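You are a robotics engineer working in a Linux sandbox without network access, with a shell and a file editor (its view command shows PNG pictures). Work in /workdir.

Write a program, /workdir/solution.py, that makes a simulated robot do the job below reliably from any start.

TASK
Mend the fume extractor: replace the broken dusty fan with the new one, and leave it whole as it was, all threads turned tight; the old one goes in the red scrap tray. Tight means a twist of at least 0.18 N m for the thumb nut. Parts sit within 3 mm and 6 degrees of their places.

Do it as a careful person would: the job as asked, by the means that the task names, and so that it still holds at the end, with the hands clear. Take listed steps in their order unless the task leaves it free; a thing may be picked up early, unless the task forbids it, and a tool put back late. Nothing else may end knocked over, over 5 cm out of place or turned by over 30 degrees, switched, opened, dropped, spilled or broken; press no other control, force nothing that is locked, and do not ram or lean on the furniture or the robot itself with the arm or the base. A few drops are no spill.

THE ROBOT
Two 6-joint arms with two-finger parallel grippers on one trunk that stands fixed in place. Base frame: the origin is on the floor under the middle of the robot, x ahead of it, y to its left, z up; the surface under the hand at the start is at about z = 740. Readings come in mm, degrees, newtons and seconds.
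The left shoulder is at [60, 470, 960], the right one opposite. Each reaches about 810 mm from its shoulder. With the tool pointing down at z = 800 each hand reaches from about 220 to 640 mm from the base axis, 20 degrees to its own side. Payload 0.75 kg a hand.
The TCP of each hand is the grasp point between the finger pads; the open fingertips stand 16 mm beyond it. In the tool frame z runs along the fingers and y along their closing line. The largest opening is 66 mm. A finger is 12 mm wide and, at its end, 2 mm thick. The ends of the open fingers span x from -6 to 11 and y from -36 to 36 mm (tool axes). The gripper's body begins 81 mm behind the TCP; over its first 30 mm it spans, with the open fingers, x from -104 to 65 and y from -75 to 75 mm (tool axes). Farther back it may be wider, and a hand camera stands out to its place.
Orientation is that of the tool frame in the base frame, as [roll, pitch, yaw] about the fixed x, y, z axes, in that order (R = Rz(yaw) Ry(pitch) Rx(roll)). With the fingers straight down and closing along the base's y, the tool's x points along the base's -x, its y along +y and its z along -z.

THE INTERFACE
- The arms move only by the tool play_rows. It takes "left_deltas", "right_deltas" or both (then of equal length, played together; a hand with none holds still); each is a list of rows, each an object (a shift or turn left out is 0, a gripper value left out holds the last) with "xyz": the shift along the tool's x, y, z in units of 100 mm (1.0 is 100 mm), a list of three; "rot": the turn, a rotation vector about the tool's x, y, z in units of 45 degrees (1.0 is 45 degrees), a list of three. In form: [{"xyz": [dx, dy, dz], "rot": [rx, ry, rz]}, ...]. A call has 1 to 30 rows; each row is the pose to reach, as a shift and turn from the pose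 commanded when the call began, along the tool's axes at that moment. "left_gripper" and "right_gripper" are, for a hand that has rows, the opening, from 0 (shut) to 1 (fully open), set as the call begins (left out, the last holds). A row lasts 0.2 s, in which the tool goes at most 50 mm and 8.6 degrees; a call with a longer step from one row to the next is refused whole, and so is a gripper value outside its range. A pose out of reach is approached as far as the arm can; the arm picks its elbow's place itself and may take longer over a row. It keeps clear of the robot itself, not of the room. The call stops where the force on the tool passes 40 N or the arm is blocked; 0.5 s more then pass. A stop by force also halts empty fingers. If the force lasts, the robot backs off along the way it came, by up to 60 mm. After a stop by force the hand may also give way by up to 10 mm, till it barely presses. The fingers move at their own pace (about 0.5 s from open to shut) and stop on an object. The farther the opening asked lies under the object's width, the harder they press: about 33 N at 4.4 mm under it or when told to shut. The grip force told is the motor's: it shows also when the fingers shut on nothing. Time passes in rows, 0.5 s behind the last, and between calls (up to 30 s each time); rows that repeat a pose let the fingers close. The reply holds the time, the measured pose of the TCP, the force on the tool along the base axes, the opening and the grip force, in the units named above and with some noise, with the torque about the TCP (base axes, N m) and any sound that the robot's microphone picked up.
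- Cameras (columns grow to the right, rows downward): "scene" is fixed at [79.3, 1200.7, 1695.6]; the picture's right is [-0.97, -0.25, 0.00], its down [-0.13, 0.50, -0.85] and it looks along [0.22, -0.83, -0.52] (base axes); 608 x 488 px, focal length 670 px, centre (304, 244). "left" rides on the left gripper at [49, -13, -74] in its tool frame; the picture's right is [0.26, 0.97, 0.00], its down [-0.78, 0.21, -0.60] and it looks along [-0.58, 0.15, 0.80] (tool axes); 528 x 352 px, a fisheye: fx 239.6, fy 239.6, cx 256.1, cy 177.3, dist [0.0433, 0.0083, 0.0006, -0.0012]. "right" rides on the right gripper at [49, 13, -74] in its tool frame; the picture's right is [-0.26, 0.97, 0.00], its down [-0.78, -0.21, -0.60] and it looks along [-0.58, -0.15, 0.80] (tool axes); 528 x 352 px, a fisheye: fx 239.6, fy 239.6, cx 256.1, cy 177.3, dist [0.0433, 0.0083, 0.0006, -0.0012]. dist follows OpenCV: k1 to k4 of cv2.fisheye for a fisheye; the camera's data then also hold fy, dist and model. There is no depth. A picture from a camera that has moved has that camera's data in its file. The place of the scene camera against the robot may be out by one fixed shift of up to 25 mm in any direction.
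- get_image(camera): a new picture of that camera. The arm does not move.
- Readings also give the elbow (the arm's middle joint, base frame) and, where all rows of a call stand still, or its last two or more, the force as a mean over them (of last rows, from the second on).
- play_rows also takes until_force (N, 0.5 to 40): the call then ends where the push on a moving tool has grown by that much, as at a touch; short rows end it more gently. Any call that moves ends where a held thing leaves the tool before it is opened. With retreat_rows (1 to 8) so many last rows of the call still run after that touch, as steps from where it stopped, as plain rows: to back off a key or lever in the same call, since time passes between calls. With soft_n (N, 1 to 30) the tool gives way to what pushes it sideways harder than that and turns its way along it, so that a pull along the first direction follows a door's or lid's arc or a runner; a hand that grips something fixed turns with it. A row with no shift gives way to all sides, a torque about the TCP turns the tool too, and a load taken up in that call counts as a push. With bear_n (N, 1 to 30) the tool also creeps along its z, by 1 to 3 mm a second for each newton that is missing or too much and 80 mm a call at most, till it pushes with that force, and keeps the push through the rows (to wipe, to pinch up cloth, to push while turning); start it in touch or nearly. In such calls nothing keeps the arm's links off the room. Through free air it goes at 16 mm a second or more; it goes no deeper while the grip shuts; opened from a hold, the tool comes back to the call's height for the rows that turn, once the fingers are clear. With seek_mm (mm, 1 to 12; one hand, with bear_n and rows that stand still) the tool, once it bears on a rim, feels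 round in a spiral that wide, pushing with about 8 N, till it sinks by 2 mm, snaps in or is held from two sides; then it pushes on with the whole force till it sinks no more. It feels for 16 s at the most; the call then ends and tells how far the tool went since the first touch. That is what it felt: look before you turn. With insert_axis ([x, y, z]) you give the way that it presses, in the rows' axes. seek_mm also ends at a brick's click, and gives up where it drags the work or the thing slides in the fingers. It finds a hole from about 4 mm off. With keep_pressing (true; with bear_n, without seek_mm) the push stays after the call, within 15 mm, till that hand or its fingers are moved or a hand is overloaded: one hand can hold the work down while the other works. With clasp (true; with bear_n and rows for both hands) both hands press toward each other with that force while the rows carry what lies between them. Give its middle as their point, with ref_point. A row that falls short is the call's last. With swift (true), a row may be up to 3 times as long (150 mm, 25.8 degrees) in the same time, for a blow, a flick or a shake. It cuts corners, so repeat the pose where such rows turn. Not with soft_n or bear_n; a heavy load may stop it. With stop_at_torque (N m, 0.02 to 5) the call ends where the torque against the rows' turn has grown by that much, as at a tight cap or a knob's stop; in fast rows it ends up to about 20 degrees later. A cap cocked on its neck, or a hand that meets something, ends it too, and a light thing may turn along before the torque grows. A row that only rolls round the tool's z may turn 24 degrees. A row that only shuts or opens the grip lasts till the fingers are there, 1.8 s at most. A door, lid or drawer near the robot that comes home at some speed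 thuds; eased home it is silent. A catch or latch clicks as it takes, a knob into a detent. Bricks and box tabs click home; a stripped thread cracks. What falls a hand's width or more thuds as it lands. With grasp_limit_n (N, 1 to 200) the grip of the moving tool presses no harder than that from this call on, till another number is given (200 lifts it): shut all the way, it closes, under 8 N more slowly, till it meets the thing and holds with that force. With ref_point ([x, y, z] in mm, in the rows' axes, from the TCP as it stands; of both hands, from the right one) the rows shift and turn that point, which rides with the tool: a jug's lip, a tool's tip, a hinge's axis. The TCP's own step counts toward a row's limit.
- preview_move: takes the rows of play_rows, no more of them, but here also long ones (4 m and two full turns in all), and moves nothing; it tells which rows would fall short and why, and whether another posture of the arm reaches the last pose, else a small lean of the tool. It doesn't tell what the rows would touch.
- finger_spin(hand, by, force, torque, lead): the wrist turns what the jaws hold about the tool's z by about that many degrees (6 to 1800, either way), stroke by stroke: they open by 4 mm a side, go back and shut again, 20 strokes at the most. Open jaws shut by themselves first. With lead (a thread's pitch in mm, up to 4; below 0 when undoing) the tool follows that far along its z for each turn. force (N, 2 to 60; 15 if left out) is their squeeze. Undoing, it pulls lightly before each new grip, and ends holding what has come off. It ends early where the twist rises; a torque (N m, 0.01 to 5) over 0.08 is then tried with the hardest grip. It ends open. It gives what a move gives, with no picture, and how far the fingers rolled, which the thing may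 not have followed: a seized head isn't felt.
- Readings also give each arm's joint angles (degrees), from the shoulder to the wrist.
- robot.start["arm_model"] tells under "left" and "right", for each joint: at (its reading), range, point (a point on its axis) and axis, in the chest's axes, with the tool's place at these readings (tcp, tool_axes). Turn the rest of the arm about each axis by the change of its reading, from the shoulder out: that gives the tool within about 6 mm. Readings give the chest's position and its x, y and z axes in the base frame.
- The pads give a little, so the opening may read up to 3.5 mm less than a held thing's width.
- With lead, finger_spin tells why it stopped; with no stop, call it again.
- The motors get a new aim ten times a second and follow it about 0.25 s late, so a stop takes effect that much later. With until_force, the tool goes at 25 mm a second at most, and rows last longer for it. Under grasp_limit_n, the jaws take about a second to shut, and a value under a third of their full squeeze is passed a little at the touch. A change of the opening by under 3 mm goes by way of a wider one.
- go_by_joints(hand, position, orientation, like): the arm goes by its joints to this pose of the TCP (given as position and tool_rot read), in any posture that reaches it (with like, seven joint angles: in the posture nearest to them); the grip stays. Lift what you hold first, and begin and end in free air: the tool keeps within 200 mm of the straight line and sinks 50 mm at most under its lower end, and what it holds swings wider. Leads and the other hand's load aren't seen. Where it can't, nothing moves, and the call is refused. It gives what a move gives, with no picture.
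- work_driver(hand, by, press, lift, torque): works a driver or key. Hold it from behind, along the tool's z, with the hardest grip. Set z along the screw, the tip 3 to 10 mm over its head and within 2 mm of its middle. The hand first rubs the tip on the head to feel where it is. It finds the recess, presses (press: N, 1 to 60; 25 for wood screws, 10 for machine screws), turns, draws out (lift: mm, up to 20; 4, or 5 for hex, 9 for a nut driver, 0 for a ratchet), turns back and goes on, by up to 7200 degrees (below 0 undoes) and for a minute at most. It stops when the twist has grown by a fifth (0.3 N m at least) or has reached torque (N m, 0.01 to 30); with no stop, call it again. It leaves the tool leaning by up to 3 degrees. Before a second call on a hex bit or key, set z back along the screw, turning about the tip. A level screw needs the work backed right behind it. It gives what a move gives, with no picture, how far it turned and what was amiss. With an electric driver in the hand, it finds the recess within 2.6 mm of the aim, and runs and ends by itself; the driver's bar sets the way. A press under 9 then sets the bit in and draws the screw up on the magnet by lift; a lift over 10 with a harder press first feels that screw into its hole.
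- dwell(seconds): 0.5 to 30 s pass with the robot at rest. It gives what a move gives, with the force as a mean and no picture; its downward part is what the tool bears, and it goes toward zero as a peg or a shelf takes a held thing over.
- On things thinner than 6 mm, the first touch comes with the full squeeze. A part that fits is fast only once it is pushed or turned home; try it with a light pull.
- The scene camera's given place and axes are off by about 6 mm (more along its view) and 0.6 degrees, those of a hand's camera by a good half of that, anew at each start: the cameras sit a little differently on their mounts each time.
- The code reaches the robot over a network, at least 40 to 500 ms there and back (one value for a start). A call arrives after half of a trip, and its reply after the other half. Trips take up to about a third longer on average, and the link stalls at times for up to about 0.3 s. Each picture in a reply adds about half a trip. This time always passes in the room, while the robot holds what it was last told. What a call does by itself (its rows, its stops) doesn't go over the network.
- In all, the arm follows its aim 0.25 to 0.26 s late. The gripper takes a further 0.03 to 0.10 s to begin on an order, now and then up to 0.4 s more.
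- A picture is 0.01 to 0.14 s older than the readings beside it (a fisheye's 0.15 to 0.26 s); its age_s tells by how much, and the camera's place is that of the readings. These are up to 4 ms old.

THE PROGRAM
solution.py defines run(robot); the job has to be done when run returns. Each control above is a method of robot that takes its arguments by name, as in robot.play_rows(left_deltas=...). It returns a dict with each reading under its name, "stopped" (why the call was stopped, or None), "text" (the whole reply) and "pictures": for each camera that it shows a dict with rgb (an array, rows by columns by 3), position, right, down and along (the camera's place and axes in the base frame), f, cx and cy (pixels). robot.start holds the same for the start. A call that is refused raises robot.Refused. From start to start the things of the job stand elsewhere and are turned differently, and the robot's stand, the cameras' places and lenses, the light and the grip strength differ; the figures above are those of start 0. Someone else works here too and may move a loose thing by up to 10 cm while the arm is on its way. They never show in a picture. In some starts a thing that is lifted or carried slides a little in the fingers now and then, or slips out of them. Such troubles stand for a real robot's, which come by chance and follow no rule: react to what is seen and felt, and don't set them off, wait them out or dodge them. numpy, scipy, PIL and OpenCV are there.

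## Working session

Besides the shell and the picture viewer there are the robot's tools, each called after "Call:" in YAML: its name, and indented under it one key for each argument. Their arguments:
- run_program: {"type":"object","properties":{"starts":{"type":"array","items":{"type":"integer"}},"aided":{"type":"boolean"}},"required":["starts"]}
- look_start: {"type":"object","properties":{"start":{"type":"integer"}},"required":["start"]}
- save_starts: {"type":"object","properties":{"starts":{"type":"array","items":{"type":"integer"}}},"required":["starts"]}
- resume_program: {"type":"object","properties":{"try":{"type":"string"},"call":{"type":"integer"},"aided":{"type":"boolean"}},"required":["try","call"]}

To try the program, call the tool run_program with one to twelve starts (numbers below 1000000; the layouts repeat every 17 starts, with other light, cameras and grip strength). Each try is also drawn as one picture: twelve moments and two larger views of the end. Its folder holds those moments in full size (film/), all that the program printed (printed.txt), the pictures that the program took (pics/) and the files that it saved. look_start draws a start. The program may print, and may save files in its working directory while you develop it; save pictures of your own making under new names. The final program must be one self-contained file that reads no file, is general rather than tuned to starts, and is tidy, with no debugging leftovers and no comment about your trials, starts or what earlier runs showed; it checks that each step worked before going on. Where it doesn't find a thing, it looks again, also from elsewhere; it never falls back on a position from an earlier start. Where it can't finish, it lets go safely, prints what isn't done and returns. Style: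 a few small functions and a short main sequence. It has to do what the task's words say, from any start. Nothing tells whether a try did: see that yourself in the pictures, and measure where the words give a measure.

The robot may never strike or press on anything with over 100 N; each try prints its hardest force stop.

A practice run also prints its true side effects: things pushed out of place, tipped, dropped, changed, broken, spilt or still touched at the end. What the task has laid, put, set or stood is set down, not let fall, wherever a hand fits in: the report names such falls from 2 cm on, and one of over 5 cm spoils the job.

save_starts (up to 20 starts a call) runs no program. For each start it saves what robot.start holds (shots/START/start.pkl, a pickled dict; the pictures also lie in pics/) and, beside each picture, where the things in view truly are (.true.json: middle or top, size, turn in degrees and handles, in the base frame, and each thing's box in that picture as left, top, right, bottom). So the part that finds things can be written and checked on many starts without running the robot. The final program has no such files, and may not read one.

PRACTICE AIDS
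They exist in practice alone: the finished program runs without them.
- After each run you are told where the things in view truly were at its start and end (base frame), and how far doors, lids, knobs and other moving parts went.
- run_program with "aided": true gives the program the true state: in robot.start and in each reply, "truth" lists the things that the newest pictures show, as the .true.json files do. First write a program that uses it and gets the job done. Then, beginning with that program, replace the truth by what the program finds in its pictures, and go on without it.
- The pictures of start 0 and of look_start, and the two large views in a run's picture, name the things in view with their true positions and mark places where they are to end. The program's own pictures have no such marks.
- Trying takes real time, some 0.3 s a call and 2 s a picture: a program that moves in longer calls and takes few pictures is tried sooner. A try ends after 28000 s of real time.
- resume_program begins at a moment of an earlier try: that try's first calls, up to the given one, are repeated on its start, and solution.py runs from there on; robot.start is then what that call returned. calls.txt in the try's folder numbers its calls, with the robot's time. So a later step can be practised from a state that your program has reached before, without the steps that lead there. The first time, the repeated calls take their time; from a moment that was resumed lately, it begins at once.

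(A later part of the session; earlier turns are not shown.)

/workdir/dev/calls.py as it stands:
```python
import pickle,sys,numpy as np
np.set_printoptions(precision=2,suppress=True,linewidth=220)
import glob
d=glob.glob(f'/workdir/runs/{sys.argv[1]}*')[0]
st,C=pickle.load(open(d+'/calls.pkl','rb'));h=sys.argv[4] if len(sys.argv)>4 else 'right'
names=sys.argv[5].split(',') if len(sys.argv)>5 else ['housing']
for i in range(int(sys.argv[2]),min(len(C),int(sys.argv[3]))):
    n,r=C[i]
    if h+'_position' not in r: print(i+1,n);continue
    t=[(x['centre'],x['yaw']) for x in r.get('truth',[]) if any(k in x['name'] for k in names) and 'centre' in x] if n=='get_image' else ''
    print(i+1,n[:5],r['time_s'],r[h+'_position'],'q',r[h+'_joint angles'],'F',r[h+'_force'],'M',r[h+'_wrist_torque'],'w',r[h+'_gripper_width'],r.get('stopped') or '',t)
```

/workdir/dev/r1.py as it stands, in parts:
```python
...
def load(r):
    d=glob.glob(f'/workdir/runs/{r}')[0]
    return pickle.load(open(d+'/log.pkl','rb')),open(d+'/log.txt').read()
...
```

```bash
cd /workdir; cat > /tmp/h.py <<'E'
import pickle,sys,glob,numpy as np
d=glob.glob(f'/workdir/runs/{sys.argv[1]}*')[0]
st,C=pickle.load(open(d+'/calls.pkl','rb'))
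last=None
for i,(n,r) in enumerate([('s',st)]+C):
    for t in r.get('truth',[]):
        if sys.argv[2] in t['name'] and 'centre' in t:
            p=np.array(list(t['centre'])+[t['yaw']])
            if last is None or np.abs(p-last).max()>1.5:
                print(i,n,r.get('time_s'),t['name'],p); last=p
E
python3 /tmp/h.py 032_start62 housing; cat runs/032_start62/log.txt | cut -c1-170 | head -150
```

```text
0 s 0.0 extractor housing [ 396. -158.  789. -117.]
144 play_rows 233.4 extractor housing [ 362. -278.  789. -147.]
743 play_rows 1103.9 extractor housing [ 362. -278.  789. -149.]
799 play_rows 1187.5 extractor housing [ 360. -279.  789. -148.]
[0] mount right [ 6.03 -0.69  0.89] 0.98
[0] mount left [-1.19 -1.24  1.86] 0.96
[0] STEP find the parts
[4] wall -764.00
[6]   see extractor [ 391.13 -150.5   824.7 ] 65 2 0.87; [ 387.52 -158.54  823.92] 65 1 0.67;
[9]   see extractor [ 395.68 -155.1   821.47] 65 1 0.98; [ 391.85 -163.22  821.25] 65 1 0.85;
[12]   see extractor [ 395.14 -154.57  821.81] 65 1 0.98; [ 395.14 -154.57  821.81] 65 1 0.98;
[12] calibrate [   0.4     0.34   -0.5    -0.89    0.71   -0.01  395.29 -156.64  821.49   65.33] 0.01 0.00
[15]   see extractor [ 393.61 -156.86  821.49] 65 0 0.98; [ 393.61 -156.86  821.49] 65 0 0.98;
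[15] calibrate [   0.37    0.35   -0.54   -0.83    0.72    2.12  396.21 -157.36  821.68   63.09] 0.25 0.39
[18]   see extractor [ 395.66 -156.75  821.48] 63 0 0.98; [ 395.66 -156.75  821.48] 63 0 0.98;
[18] calibrate [   0.38    0.14   -0.21   -0.84    0.71    2.01  394.7  -158.3   821.5    63.22] 1.90 1.28
[21]   see extractor [ 394.57 -157.77  821.73] 63 0 0.98; [ 394.57 -157.77  821.73] 63 0 0.98;
[21] calibrate [   0.39    0.36   -0.45   -0.87    0.77    1.84  395.25 -157.54  821.11   63.4 ] 2.77 1.11
[25]   see extractor [ 394.79 -157.65  820.94] 63 1 0.92; [ 394.79 -157.65  820.94] 63 1 0.92;
[25] calibrate [   0.37    0.18   -0.31   -0.82    0.72    1.81  394.89 -157.73  821.74   63.39] 5.93 2.49
[28]   see new fan [ 319.43 -371.27  764.93] 38 0 0.76; [ 315.51 -366.72  768.18] 38 15 0.53;
[31]   see new fan [ 318.68 -370.53  765.76] 38 0 0.81; [ 318.67 -370.54  765.77] 38 0 0.80;
[34]   see scrap tray [422.41  59.61 770.24] -6 0 0.59; [422.42  59.8  770.24] -6 0 0.59;
[37]   see scrap tray [410.04  92.15 770.24] -95 0 0.64; [409.52  90.16 770.24] -95 0 0.62;
[37] STEP take off a thumb nut
[40]   see extractor [ 394.94 -157.83  821.9 ] 63 0 0.91; [ 394.94 -157.83  821.9 ] 63 0 0.91;
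[47]   see thumb nut [ 422.67 -102.01  837.  ] 68 1 0.93; [ 422.71 -102.08  836.92] 58 0 0.90;
[52]   go 5 1.20 [ 0.76 -0.07  0.11] 0.76
[52]   grip at [ 0.76 -0.07  0.11] [-0.11 -2.6  -0.54 -0.06 -0.01  0.28]
[54] stroke 0.88 0.01 None [ 423.73 -102.27  844.21] [-0.08 -2.41 -0.69 -0.03  0.14 -0.7 ]
[59]   see thumb nut [ 422.92 -101.94  837.6 ] 70 1 1.00; [ 422.92 -101.94  837.6 ] 70 1 1.00;
[62]   grip at [-0.68 -0.94 -1.05] [ 0.14 -0.39 -0.92 -0.06  0.46 -0.12]
[64] stroke 1.75 -0.02 None [ 421.95 -102.29  843.63] [ 0.05 -0.51 -0.56  0.    0.03 -0.15]
[69]   see thumb nut [ 423.02 -101.87  838.8 ] 71 0 0.92; [ 423.02 -101.87  838.8 ] 71 0 0.92;
[70]   grip at [-0.37  0.39  1.48] [-0.05 -0.23 -0.09  0.11 -0.07  0.01]
[72] stroke 2.63 -0.04 None [ 422.95 -101.88  846.83] [ 0.01 -0.18 -0.07  0.08 -0.14 -0.92]
[77]   see thumb nut [ 422.61 -102.02  839.64] 69 0 0.88; [ 422.59 -102.03  839.58] 70 0 0.88;
[78]   grip at [-0.57  0.13 -1.4 ] [ 0.07 -0.4  -0.19 -0.03  0.09 -0.01]
[80] stroke 3.50 -0.04 None [ 422.35 -101.78  844.83] [ 0.02 -0.39 -0.09  0.15  0.02 -0.53]
[85]   see thumb nut [ 422.58 -101.52  840.37] 69 0 0.90; [ 422.59 -101.52  840.4 ] 65 0 0.90;
[86]   grip at [-0.63 -0.86  0.82] [ 0.13  0.03 -0.69  0.01  0.35  0.25]
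[88] stroke 4.38 -0.02 None [ 421.95 -101.98  847.33] [ 0.06 -0.08 -0.51  0.13  0.22 -0.77]
[93]   see thumb nut [ 422.46 -101.48  840.94] 67 0 0.92; [ 422.46 -101.48  840.94] 67 0 0.92;
[95]   grip at [-0.21 -0.21 -2.24] [-0.21 -0.36 -0.7   0.04  0.11  0.07]
[97] stroke 5.25 0.00 None [ 422.65 -101.39  845.84] [-0.24 -0.42 -0.47  0.16 -0.06 -1.01]
[102]   see thumb nut [ 422.46 -101.62  841.62] 72 0 0.93; [ 422.46 -101.62  841.62] 72 0 0.93;
[103]   grip at [0.78 0.73 2.37] [-0.14 -0.11 -0.28 -0.08  0.19  0.06]
[105] stroke 6.13 0.02 None [ 423.74 -101.29  851.03] [-0.1  -0.12 -0.2   0.02  0.1  -0.63]
[110]   see thumb nut [ 422.88 -101.5   842.31] 70 0 0.97; [ 422.88 -101.5   842.31] 70 0 0.97;
[111]   grip at [0.97 0.4  0.04] [-0.18 -0.53  0.32  0.01 -0.33  0.19]
[113] stroke 7.01 -0.04 None [ 424.15 -101.59  848.44] [-0.15 -0.4  -0.07  0.12  0.15 -1.02]
[119]   see extractor [ 395.25 -157.33  821.51] 63 0 0.93; [ 395.25 -157.33  821.51] 63 0 0.93;
[136] plan thumb nut 597 0 roll -2.88 -0.56 [ 268.   -528.    755.24] yaw 0.0 tilt 0.0
[139]   see thumb nut [ 422.71 -102.23  843.89] 64 0 0.90; [ 422.71 -102.23  843.89] 64 0 0.90;
[141]   grip at [-1.05  0.32 -1.14] [-0.11 -1.51  0.18 -0.02  0.1   0.18]
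[147]   held [ 3.28 -0.04 -4.54] yaw 14.8 tilt 1.4 0.74
[151]   held [ 3.3   0.15 -4.49] yaw 15.2 tilt 2.2 0.85
[151] lowered thumb nut [ 2.51  0.4  -0.55] yaw -0.0 tilt 0.4
[155]   see thumb nut [ 271.03 -527.88  754.94] -0 1 0.97; [ 271.03 -527.88  754.94] -0 1 0.97;
[155] STEP take off a thumb nut
[159]   see extractor [ 389.9  -165.92  821.96] 70 1 0.05; [ 406.58 -170.2   823.2 ] 69 3 0.05;
[162]   see extractor [ 361.07 -277.74  820.67] 33 1 1.00; [ 368.55 -272.68  820.98] 33 1 0.76;
[165]   see extractor [ 360.99 -277.44  821.91] 33 0 0.99; [ 360.99 -277.44  821.91] 33 0 0.99;
[168]   see extractor [ 360.97 -277.5   821.87] 34 0 0.97; [ 360.97 -277.5   821.87] 34 0 0.97;
[175]   see thumb nut [ 309.15 -311.39  837.1 ] 34 0 0.97; [ 309.15 -311.39  837.1 ] 34 0 0.97;
[176]   grip at [ 0.02 -0.85  0.11] [-0.03  0.08 -0.02  0.18 -0.02 -0.13]
[178] stroke 0.88 -0.03 None [ 308.87 -311.74  843.48] [-0.11  0.17 -0.07  0.14  0.04 -0.89]
[184]   see thumb nut [ 309.5  -311.31  838.13] 31 0 0.93; [ 309.5  -311.31  838.13] 31 0 0.93;
[185]   grip at [-0.14  0.06  0.94] [ 0.04  0.11  0.01 -0.11 -0.27  0.28]
[187] stroke 1.75 0.01 None [ 309.77 -311.54  844.68] [ 0.05  0.1  -0.03  0.06 -0.13 -0.62]
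[192]   see thumb nut [ 309.03 -311.4   838.7 ] 33 0 0.93; [ 309.03 -311.4   838.7 ] 33 0 0.93;
[193]   grip at [ 0.32 -1.03 -0.76] [ 0.17  0.17 -0.38 -0.17  0.41  0.17]
[195] stroke 2.63 -0.06 None [ 309.26 -311.83  843.97] [-0.02  0.06 -0.25  0.02  0.29 -1.07]
[200]   see thumb nut [ 309.17 -311.42  839.31] 34 0 0.95; [ 309.17 -311.42  839.31] 34 0 0.95;
[202]   grip at [ 0.21 -0.64 -0.7 ] [ 0.1   0.02 -0.2   0.08  0.21 -0.11]
[204] stroke 3.50 -0.05 None [ 309.19 -311.66  845.8 ] [-0.01  0.14 -0.14  0.15  0.05 -0.87]
[209]   see thumb nut [ 309.32 -311.56  840.12] 34 0 0.92; [ 309.32 -311.56  840.12] 34 0 0.92;
[210]   grip at [ 0.55  0.6  -0.28] [ 0.08 -0.03 -0.01  0.05  0.13  0.05]
[212] stroke 4.38 -0.03 None [ 309.89 -311.46  846.4 ] [ 0.03  0.05 -0.09  0.35  0.19 -1.22]
[217]   see thumb nut [ 309.38 -311.55  841.44] 34 0 0.85; [ 309.39 -311.58  841.36] 35 0 0.83;
[218]   grip at [-0.12 -0.   -0.36] [ 0.15  0.16 -0.34 -0.08  0.57  0.05]
[220] stroke 5.25 0.01 None [ 309.38 -311.56  847.09] [ 0.02  0.12 -0.28  0.24  0.52 -1.11]
[225]   see thumb nut [ 309.35 -311.46  842.29] 33 0 0.92; [ 309.35 -311.46  842.29] 33 0 0.92;
[226]   grip at [-0.97  0.19 -0.23] [ 0.08  0.22 -0.45 -0.21  0.57  0.32]
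[228] stroke 6.13 -0.05 None [ 308.09 -310.88  848.3 ] [-0.09  0.2  -0.37 -0.03  0.41 -0.48]
[233]   see thumb nut [ 308.26 -310.66  843.06] 32 0 0.88; [ 308.26 -310.65  843.06] 33 0 0.85;
[234]   grip at [ 0.02  1.07 -0.07] [ 0.03 -0.01 -0.13 -0.07  0.3   0.2 ]
[236] stroke 7.00 -0.02 None [ 309.11 -310.48  848.71] [-0.04 -0.02 -0.18  0.55  0.48 -0.7 ]
[242]   see extractor [ 360.46 -277.3   821.62] 33 0 0.97; [ 360.46 -277.3   821.62] 33 0 0.97;
[258] plan thumb nut 597 0 roll -0.56 -12.61 [ 552.   -316.    755.24] yaw 30.0 tilt 0.0
[261]   see thumb nut [ 307.95 -310.72  843.02] 35 0 0.97; [ 307.61 -310.75  843.44] 35 0 0.90;
[262]   grip at [-0.44  0.73 -0.81] [-0.26  0.04 -0.07  0.26  0.21 -0.69]
[268]   held [ 0.18  0.07 -5.2 ] yaw 0.3 tilt 1.0 0.89
[272]   held [-0.16 -0.08 -5.05] yaw -0.3 tilt 0.7 0.70
[272] lowered thumb nut [-1.06 -0.27 -0.72] yaw -0.8 tilt 1.2
[276]   see thumb nut [ 551.69 -316.73  754.98] 31 0 0.76; [ 551.69 -316.73  754.98] 31 0 0.76;
[276] STEP take off the grille
[280]   see extractor [ 360.24 -277.36  821.96] 33 0 0.98; [ 360.24 -277.36  821.96] 33 0 0.98;
[296] plan grille 597 0 roll -0.21 -5.64 [ 444.   -508.    744.24] yaw 0.0 tilt 0.0
[299]   see grille [ 360.26 -277.34  821.61] 33 0 0.97; [ 360.26 -277.34  821.61] 33 0 0.97;
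[302]   grip at [-0.39  0.56 -0.94] [-0.4  -1.62 -0.09  0.44  0.19 -0.89]
[308]   held [  0.    -0.09 -18.73] yaw -0.0 tilt 0.4 0.91
[312]   held [  0.01  -0.09 -18.65] yaw -0.0 tilt 0.6 0.99
[312] lowered grille [-0.19 -0.01 -0.8 ] yaw -0.0 tilt 0.2
[316]   see grille [ 443.71 -507.62  743.54] -0 0 1.00; [ 443.71 -507.62  743.54] -0 0 1.00;
[316] STEP take off the filter
[320]   see extractor [ 359.97 -276.97  821.78] 33 0 0.98; [ 359.97 -276.97  821.78] 33 0 0.98;
[336] plan filter 597 0 roll -0.08 -3.97 [ 324.   -648.    750.74] yaw -30.0 tilt 0.0
[340]   see filter [ 359.75 -277.64  803.29] 33 0 0.93; [ 359.75 -277.64  803.29] 33 0 0.93;
[342]   grip at [-0.63  0.06 -0.69] [-0.2  -1.46 -0.16 -0.01  0.41 -0.23]
[348]   held [  0.51   0.08 -17.24] yaw -0.0 tilt 0.7 0.86
[352]   held [  0.52   0.08 -17.24] yaw -0.0 tilt 0.8 0.85
[352] lowered filter [ 2.21 -0.04 -1.14] yaw 0.1 tilt 0.3
[356]   see filter [ 325.95 -649.35  750.06] -30 0 0.88; [ 325.95 -649.35  750.06] -30 0 0.88;
[356] STEP put the old fan in the tray
[361]   see extractor [ 360.3  -276.89  821.8 ] 33 1 0.92; [ 360.3  -276.89  821.8 ] 33 1 0.92;
[361] relay
[374] plan old fan 597 0 roll -0.17 4.56 [276.   -16.   765.24] yaw 60.0 tilt 0.0
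[378]   see old fan [ 359.74 -277.38  778.65] 33 0 0.83; [ 359.74 -277.38  778.65] 33 0 0.83;
[380]   grip at [ 0.48 -0.35 -1.04] [-0.24 -1.95  0.21 -0.06 -0.03  0.1 ]
[386]   held [  0.12  -0.18 -16.68] yaw -0.1 tilt 0.1 0.70
[390]   held [  0.12  -0.13 -16.69] yaw -0.0 tilt 0.2 0.69
[390] lowered old fan [-1.11 -0.23 -0.87] yaw 0.2 tilt 0.1
[394]   see old fan [275.78 -16.97 764.4 ] 60 0 0.72; [275.78 -16.97 764.4 ] 60 0 0.72;
[399]   see old fan [270.61 -23.62 765.78] 59 3 0.75; [272.67 -18.93 770.38] 60 7 0.28;
[399] calibrate [ -0.86   0.94  -1.55   2.25   1.99   0.15 272.79 -18.85 764.48  57.21] 0.07 0.01
[402]   see old fan [272.06 -21.9  765.24] 58 1 0.87; [272.06 -22.07 764.97] 57 1 0.87;
[402] calibrate [ -0.71   1.05  -1.86   1.84   2.2   -3.13 274.41 -19.3  765.25  60.94] 3.81 1.81
[405]   see old fan [274.15 -19.74 765.05] 61 0 0.68; [274.15 -19.74 765.05] 61 0 0.68;
[405] calibrate [ -0.69   0.74  -1.29   1.79   1.81  -2.5  273.56 -18.84 765.21  60.34] 4.49 2.15
[408]   see old fan [274.21 -19.39 764.25] 60 1 0.71; [274.21 -19.39 764.25] 60 1 0.71;
[408] calibrate [ -0.63   1.05  -1.87   1.63   2.12  -2.73 274.18 -20.25 765.1   60.73] 11.71 3.00
[412]   see old fan [273.66 -19.41 764.99] 61 1 0.73; [273.65 -19.41 764.95] 61 1 0.72;
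[412] calibrate [ -0.64   0.4   -0.71   1.66   1.49  -2.19 272.83 -17.8  765.16  60.17] 14.77 3.56
[415]   see scrap tray [407.67  90.48 770.24] -95 0 0.92; [407.67  90.48 770.24] -95 0 0.92;
[418]   see scrap tray [407.87  89.89 770.24] -95 0 0.90; [407.87  89.89 770.24] -95 0 0.90;
[419] plan old fan 597 0 roll 8.41 2.13 [407.87  89.89 769.24] yaw 85.3 tilt 0.0
[423]   see old fan [272.5  -17.82 764.62] 60 0 0.71; [272.51 -17.82 764.62] 60 0 0.71;
[424]   grip at [-0.69 -0.03 -0.51] [-0.17 -0.53  0.53  0.2  -0.86 -0.21]
[429]   see scrap tray [408.59  91.39 770.23] -95 0 0.75; [408.62  91.42 770.23] -95 0 0.74;
[433]   held [  0.51  -0.06 -16.75] yaw 134.8 tilt 0.1 0.79
[436]   held [  0.58  -0.06 -16.81] yaw 134.8 tilt 0.2 0.74
[436] lowered old fan [-0.54 -0.58 -0.51] yaw -0.1 tilt 0.2
[440]   see old fan [413.81  93.46 769.39] 85 0 0.88; [410.42  93.89 768.65] 85 1 0.32;
[440] placed old fan [ 4.04 -5.63  0.16] yaw -0.1 tilt 0.0
[442] STEP fit the new fan
[445]   see new fan [ 305.59 -386.14  765.03] 43 1 0.26; [ 322.9  -370.27  764.19] 42 1 0.24;
[448]   see new fan [ 301.11 -390.7   765.16] 43 2 0.78; [ 298.72 -392.05  768.79] 40 11 0.49;
[451]   see new fan [ 300.89 -390.48  765.11] 43 0 0.81; [ 300.89 -390.48  765.11] 43 0 0.81;
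[454]   see new fan [ 300.16 -390.61  765.59] 43 0 0.77; [ 300.17 -390.6   765.57] 43 0 0.77;
[457]   see extractor [ 360.11 -277.11  821.92] 33 0 0.90; [ 360.11 -277.11  821.92] 33 0 0.90;
[457] plan new fan 597 0 roll -9.78 14.83 [ 360.11 -277.11  778.92] yaw 32.9 tilt 0.0
[458] plan new fan 597 0 roll -9.78 14.83 [ 360.11 -277.11  778.92] yaw 32.9 tilt 0.0
[462]   see new fan [ 300.85 -390.32  765.03] 43 0 0.75; [ 300.85 -390.32  765.03] 43 0 0.75;
```

View /workdir/runs/032_start62/film.png

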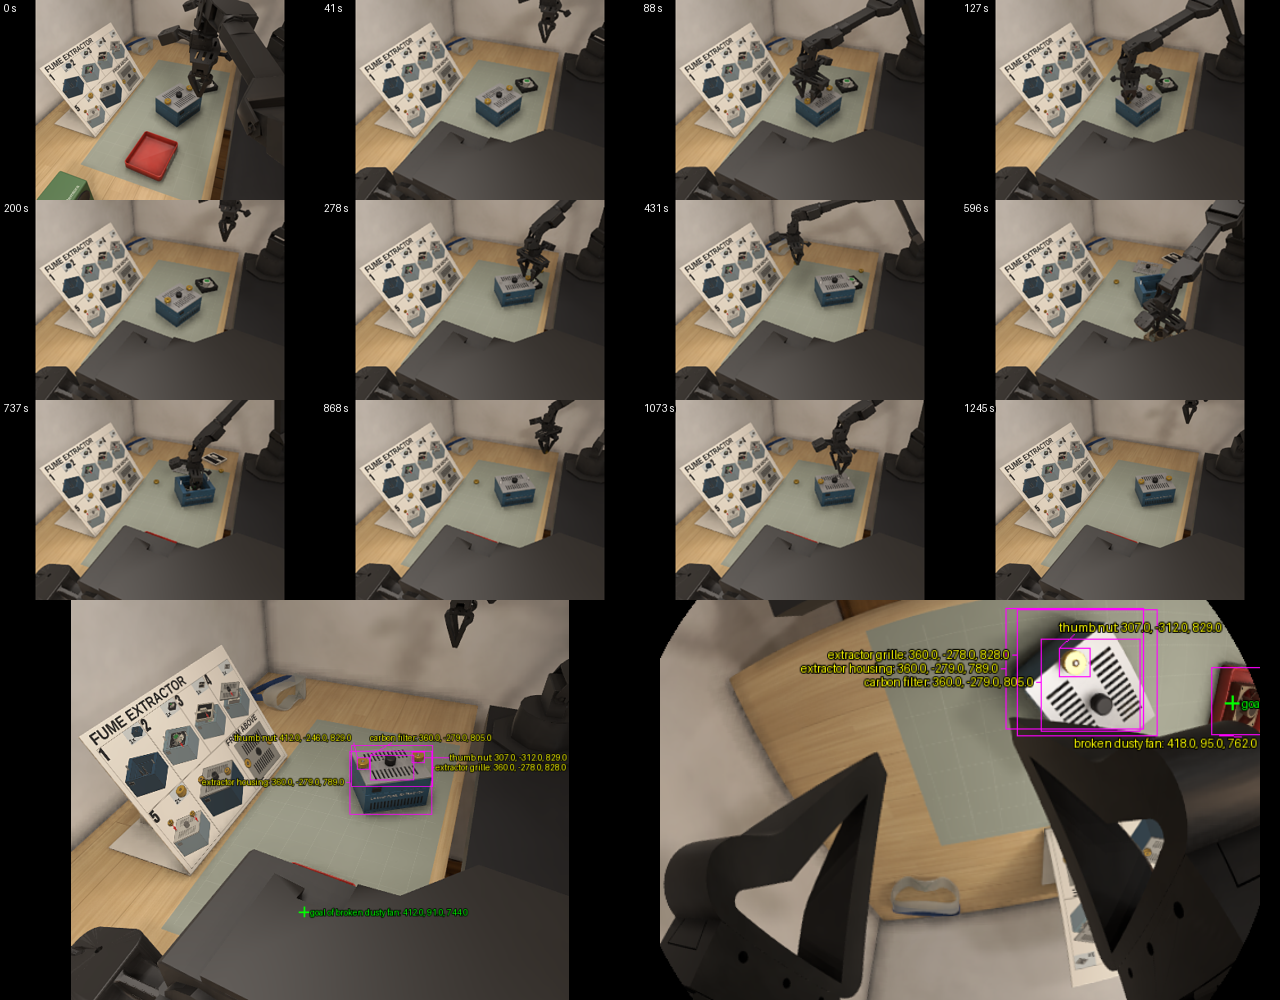

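```bash
cd /workdir; python3 dev/calls.py 032_start62 134 160 right housing,nut; sed -n 136,150p runs/032_start62/calls.txt | cut -c1-330; cat runs/032_start62/printed.txt
```

```text
135 get_image
136 play_ 217.2 [353.3, -654.8, 1047.3] q [-32.6, -2.7, 0.0, 95.7, 0.7, 86.6, -34.3] F [-2.2, 2.1, -1.9] M [-0.03, -0.07, -0.03] w 40.8  
137 play_ 222.0 [424.2, -100.1, 878.8] q [45.1, 37.3, 0.0, 68.9, 0.9, 73.3, -4.6] F [-3.8, -4.0, -0.8] M [0.1, -0.09, 0.0] w 40.8  
138 dwell 223.1 [424.2, -99.9, 878.6] q [45.1, 37.4, 0.0, 68.8, 0.9, 73.3, -4.6] F [-4.7, -4.2, -1.2] M [0.04, -0.09, -0.02] w 40.8  
139 get_image
140 play_ 225.2 [424.0, -99.6, 849.0] q [45.2, 39.3, 0.0, 71.3, 0.8, 68.7, -5.9] F [1.2, 1.5, 0.8] M [-0.12, 0.06, -0.01] w 40.8  
141 play_ 226.1 [423.0, -101.5, 848.9] q [45.1, 39.3, 0.0, 71.4, 0.9, 69.2, -5.8] F [1.2, 1.6, 0.0] M [0.07, -0.05, 0.02] w 40.8  
142 play_ 227.7 [423.4, -102.6, 848.7] q [45.0, 39.3, 0.0, 71.4, 0.9, 69.4, -5.7] F [0.4, 1.1, -0.5] M [0.08, -0.12, 0.05] w 24.8  
143 play_ 229.3 [423.1, -102.6, 860.0] q [45.0, 39.2, 0.0, 69.2, 0.9, 72.7, -5.7] F [0.1, -0.2, -1.7] M [0.07, -0.07, 0.02] w 24.8  
144 play_ 233.4 [268.9, -527.9, 870.6] q [-16.0, -13.7, 0.0, 144.3, 0.8, 48.8, -2.4] F [3.5, -0.9, -2.2] M [-0.04, -0.1, 0.02] w 24.0  
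145 play_ 235.8 [269.0, -528.6, 776.6] q [-16.0, 6.7, 0.0, 149.6, 1.0, 23.2, -2.9] F [1.3, -0.3, 1.6] M [0.03, 0.12, 0.02] w 24.0  
146 dwell 236.9 [268.7, -528.5, 776.4] q [-16.0, 6.7, 0.0, 149.6, 1.0, 23.2, -2.9] F [1.5, 0.8, 2.1] M [0.0, 0.11, 0.09] w 24.0  
147 get_image
148 play_ 238.2 [266.9, -527.4, 768.4] q [-15.4, 8.2, 0.0, 150.9, -0.4, 19.1, -0.9] F [0.4, -0.7, 2.0] M [0.04, 0.11, 0.01] w 24.0  
149 play_ 239.8 [267.4, -527.5, 759.3] q [-15.4, 10.5, 0.0, 151.4, -0.4, 15.7, -0.5] F [-0.6, 0.9, 16.6] M [0.08, 0.18, -0.02] w 24.0  
150 dwell 240.9 [267.5, -527.5, 759.3] q [-15.4, 10.5, 0.0, 151.4, -0.4, 15.6, -0.5] F [0.2, 0.0, 17.8] M [0.06, 0.13, -0.01] w 24.0  
151 get_image
152 play_ 243.5 [267.4, -527.8, 759.3] q [-15.4, 10.5, 0.0, 151.4, -1.0, 15.6, 0.0] F [0.6, -0.9, 0.2] M [0.05, 0.07, -0.02] w 40.9  
153 play_ 245.3 [269.4, -528.7, 795.8] q [-15.7, 1.0, 0.0, 150.5, 0.1, 25.7, -0.7] F [-0.1, 0.3, -4.6] M [-0.06, -0.13, 0.02] w 40.9  
154 dwell 246.4 [269.8, -528.8, 796.0] q [-15.7, 1.0, 0.0, 150.5, 0.1, 25.7, -0.7] F [0.4, 0.9, -3.6] M [-0.06, -0.08, -0.02] w 40.9  
155 get_image
156 play_ 249.0 [270.1, -527.5, 866.2] q [-15.6, -14.5, 0.0, 146.2, 0.5, 45.1, -1.0] F [0.0, -0.4, -3.8] M [-0.05, -0.11, 0.0] w 40.9  
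157 play_ 252.4 [387.8, -164.0, 882.0] q [42.8, 23.8, 0.0, 91.6, 0.5, 64.0, -1.1] F [-3.4, -3.3, 0.0] M [0.09, -0.08, -0.03] w 40.9  
158 dwell 253.5 [387.9, -163.8, 882.1] q [42.8, 23.8, 0.0, 91.6, 0.5, 64.0, -1.1] F [-3.5, -3.1, -1.7] M [0.08, -0.04, -0.06] w 40.9  
159 get_image
160 play_ 256.6 [388.9, -165.0, 983.5] q [42.5, 18.5, 0.0, 79.6, 0.7, 81.9, -1.8] F [-0.2, 0.3, -1.7] M [0.08, -0.12, -0.01] w 40.9  
136 217.2 s play_rows
137 222.0 s play_rows
138 223.1 s dwell
139 223.2 s get_image
140 225.2 s play_rows
141 226.1 s play_rows
142 227.7 s play_rows
143 229.3 s play_rows
144 233.4 s play_rows
145 235.8 s play_rows
146 236.9 s dwell
147 237.0 s get_image
148 238.2 s play_rows
149 239.8 s play_rows
150 240.9 s dwell
The extractor is mended.
```

```bash
cd /workdir; cat src/d_arm.py
```

```text
class Arm:
    """One arm with its gripper and camera. Its poses are true ones: the readings plus the joints' offsets."""
    JOINTS = [0, 1, 3, 4, 5, 6]
    # How far each joint's command must lie from its goal, when it comes from above and from below.
    PLAY = [[-.15, -2.3, -.7, -.1, -.25, -.15], [.15, -.2, .1, .1, .25, .15]]

    def __init__(self, robot, hand):
        self.robot, self.hand = robot, hand
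        model, chest = robot.start["arm_model"][hand], np.array(robot.start["chest position"])
        zero, points, axes = (np.array(model[k])[self.JOINTS] for k in ("at", "point", "axis"))
        # The left arm's joints are counted in the same sense as those of the right one.
        self.signs = np.array([-1, 1, 1, -1, 1, -1]) if hand == "left" else np.ones(6)
        self.zero, self.points = zero * self.signs, points + chest
        self.axes = axes * (self.signs / norm(axes, axis=1))[:, None]
        self.tool = frame(Rotation.from_matrix(np.transpose(model["tool_axes"])).as_matrix(), model["tcp"] + chest)
        self.shoulder, self.wall = flat(*self.points[1]), -np.inf
        self.offsets, self.play, self.load = np.zeros(6), np.array(self.PLAY), None
        self.read(robot.start)
        self.command = self.q + self.play.mean(0)
        self.camera = self.find_camera(robot.start["pictures"][hand])

    def read(self, reply):
        R = Rotation.from_euler("xyz", reply[self.hand + "_tool_rot"], degrees=True).as_matrix()
        angles = np.array(reply[self.hand + "_joint angles"])[self.JOINTS] * self.signs
        self.q = self.solve(frame(R, reply[self.hand + "_position"]), angles)
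        self.opening, self.stopped = reply[self.hand + "_gripper_width"], reply.get("stopped")
        if "out of reach" in reply.get("text", ""):
            self.stopped = "the pose is out of reach"
        self.twist, self.push = -R[:, 2] @ reply[self.hand + "_wrist_torque"], reply[self.hand + "_force"][2]
        self.reply = reply  # DEV

    def find_camera(self, picture):
        """The camera's true pose on the tool, from the outline of the fingers."""
        axes = Rotation.from_matrix(np.transpose([picture[k] for k in ("right", "down", "along")])).as_matrix()
        view = View(picture, inv(self.pose) @ frame(axes, picture["position"]))
        shift, _ = max((view.fit(fingers(self.opening), flat(x, y, z), (4, 4, 4, .1, .1, .1), (6, 4, 2, 2))
                        for x in (-5, 0, 5) for y in (-4, 0, 4) for z in (-4, 0, 4)), key=lambda match: match[1])
        note("mount", self.hand, shift[:3, 3], _)  # DEV
        return inv(shift) @ view.pose

    def chain(self, q):
        """The tool's pose at these joint angles, and its change with each of them."""
        T, axes, points = np.eye(4), [], []
        for point, axis, angle in zip(self.points, self.axes, np.radians(q - self.zero)):
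            axes.append(T[:3, :3] @ axis)
            points.append(carry(T, point))
            R = turn(axis * angle)
            T = T @ frame(R, point - R @ point)
        T = T @ self.tool
        return T, np.radians(np.c_[np.cross(axes, T[:3, 3] - np.array(points)), axes].T)

    def solve(self, T, q):
        for _ in range(40):
            F, J = self.chain(q)
            step = np.linalg.solve(J, np.r_[T[:3, 3] - F[:3, 3], rotvec(T[:3, :3] @ F[:3, :3].T)])
            q = q + step * min(1, 15 / (abs(step).max() + 1e-9))
            if abs(step).max() < 1e-3:
                break
        return q

    @property
    def pose(self):
        return self.chain(self.q + self.offsets)[0]

    def bearing(self, T):
        x, y = T[:2, 3] - self.shoulder[:2, 3]
        return np.degrees(np.arctan2(y, x))

    def roll_for(self, T):
        return wrap(self.bearing(T @ flat(z=-200)) - yaw_of(T @ DOWN))

    def joints(self, T, near=None):
        if near is None:
            near = np.array([self.bearing(T @ flat(z=-200)), 25, 80, 0, 70, self.roll_for(T)])
        return self.solve(T, near + self.offsets) - self.offsets

    def reaches(self, T, stretch=597):
        wrist = T @ flat(z=-200)
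        return (190 < norm(wrist[:3, 3] - self.shoulder[:3, 3]) < stretch and apart(wrist, self.shoulder) > 130
                and abs(self.bearing(wrist)) < 100 and abs(self.roll_for(T)) < 162
                and carry(T, HAND)[:, 1].min() > self.wall + 10)

    def jump(self, T):
        """Goes through free air by the joints."""
        command = self.joints(T) + self.play.mean(0)
        F = self.chain(command)[0]
        self.read(self.robot.go_by_joints(
            hand=self.hand, position=F[:3, 3].tolist(), like=np.insert(command * self.signs, 2, 0).tolist(),
            orientation=Rotation.from_matrix(F[:3, :3]).as_euler("xyz", degrees=True).tolist()))
        self.command = command

    def reset(self):
        """Forgets what was learnt of the joints' play, which a blocked move spoils."""
        self.play = np.array(self.PLAY)
        self.jump(self.pose)

    def play_rows(self, rows, command, opening=None, **options):
        """Plays rows that end at this joint command. Raises Trouble if the load is lost."""
        if opening is not None:
            options[self.hand + "_gripper"] = min(1, opening / 66)
        self.read(self.robot.play_rows(**{self.hand + "_deltas": rows}, **options))
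        self.command = command
        if reason := self.stopped:
            self.jump(self.pose)    # A stop shifts the robot's own command; this makes it known again.
            self.stopped = reason
        if self.load and self.opening < self.load.shape.handle - 6:
            thing, self.load = self.load, None
            thing.pose, thing.lost = self.pose @ inv(thing.grasp), True
            raise Trouble(f"the {thing.name} slipped out of the fingers")

    def rows(self, commands, **options):
        """Plays a list of joint commands, till its end or a stop."""
        path = []
        for a, b in zip([self.command, *commands], commands):
            S = inv(self.chain(a)[0]) @ self.chain(b)[0]
            path += list(np.linspace(a, b, int(max(norm(S[:3, 3]) / 45, angle_of(S) / 8)) + 2)[1:])
        for i in range(0, len(path), 26):
            back, part = inv(self.chain(self.command)[0]), path[i:i + 26]
            steps = [back @ self.chain(q)[0] for q in part]
            self.play_rows([{"xyz": (S[:3, 3] / 100).tolist(), "rot": (rotvec(S[:3, :3]) * 4 / np.pi).tolist()}
                            for S in steps], part[-1], **options)
            if self.stopped:
                break

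    def follow(self, poses, learn=False, **options):
        """Goes through the poses, with each joint's play taken up on the side that it moves to."""
        start, lead, commands, way, travel = self.q, self.command - self.q, [], np.zeros(6), np.zeros(6)
        q = start
        for T, near in poses:
            change = self.joints(T, q if near is None else near) - q
            sign = np.sign(change) * (abs(change) > .02)
            travel = np.where(sign * way < 0, 0, travel) + abs(change)
            way, q = np.where(sign != 0, sign, way), q + change
            lead = np.where(sign > 0, self.play[1], np.where(sign < 0, self.play[0], lead))
            commands.append(q + lead)
        self.rows(commands + commands[-1:], **options)
        if learn and not self.stopped:
            side, j = (way > 0).astype(int), np.arange(6)
            error = self.command - self.q - self.play[side, j]
            telling = (way != 0) & ((abs(self.q - start) > .15) | (travel > 1) | (error * way > 0))
            LAGS.append((self.hand, self.q, way, abs(self.q - start), self.command - self.q, self.load and self.load.name))  # DEV
            self.play[side, j] += .6 * np.clip(error, -1, 1) * telling

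    def move(self, T, step=25, learn=True, **options):
        """Goes along a straight line."""
        A, q0, q1 = self.pose, self.q, self.joints(T)
        swing = abs(q1[5] - q0[5] - q1[0] + q0[0]) + np.degrees(np.arccos(min(1, A[:3, 2] @ T[:3, 2])))
        count = int(max(norm(T[:3, 3] - A[:3, 3]) / step, swing / 6)) + 1
        poses = []
        for t in np.arange(1, count + 1) / count:
            q = q0 + t * (q1 - q0)
            poses.append((frame(self.chain(q + self.offsets)[0][:3, :3], A[:3, 3] + t * (T[:3, 3] - A[:3, 3])), q))
        self.follow(poses, learn, **options)

    def miss(self, T):
        """How far the tool is off the pose, in mm or degrees, with height counting half."""
        return max(apart(self.pose, T), abs(self.pose - T)[2, 3] / 2, angle_of(self.pose @ inv(T)))

    def go(self, T, within=1.0, step=25):
        """Moves, and corrects till the tool rests at the pose."""
        for _ in range(6):
            if self.miss(T) < within:
                break
            self.move(T, step)
            if self.stopped or self.push > 20:
                raise Trouble(f"the {self.hand} hand was stopped: {self.stopped or 'something is under it'}")
        if _ > 3: note("  go", _, within, self.pose[:3, 3] - T[:3, 3], self.miss(T))  # DEV

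    def spin(self, angle, rate=23, **options):
        """Rolls the wrist: clockwise, as seen from above."""
        count = int(abs(angle) / rate) + 1
        rows = [{"rot": [0, 0, angle * (i + 1) / count / 45]} for i in range(count)]
        self.play_rows(rows, self.command + [0, 0, 0, 0, 0, angle], **options)

    def grip(self, opening):
        self.load = None
        self.rows([self.command] * 4, opening=opening)

    def sink(self):
        """Lets the arm's weight down, so that it follows what it holds rather than lifts it."""
        self.rows([np.r_[self.command[0], self.q[1:3] + self.play[1, 1:3], self.command[3:]]])

    def look(self):
        self.read(self.robot.dwell(seconds=.5))
        view = View(self.robot.get_image(camera=self.hand)["pictures"][self.hand], self.pose @ self.camera)
        view.hide_fingers(self.pose, self.opening)
        keep(self, view)  # DEV
        return view
```

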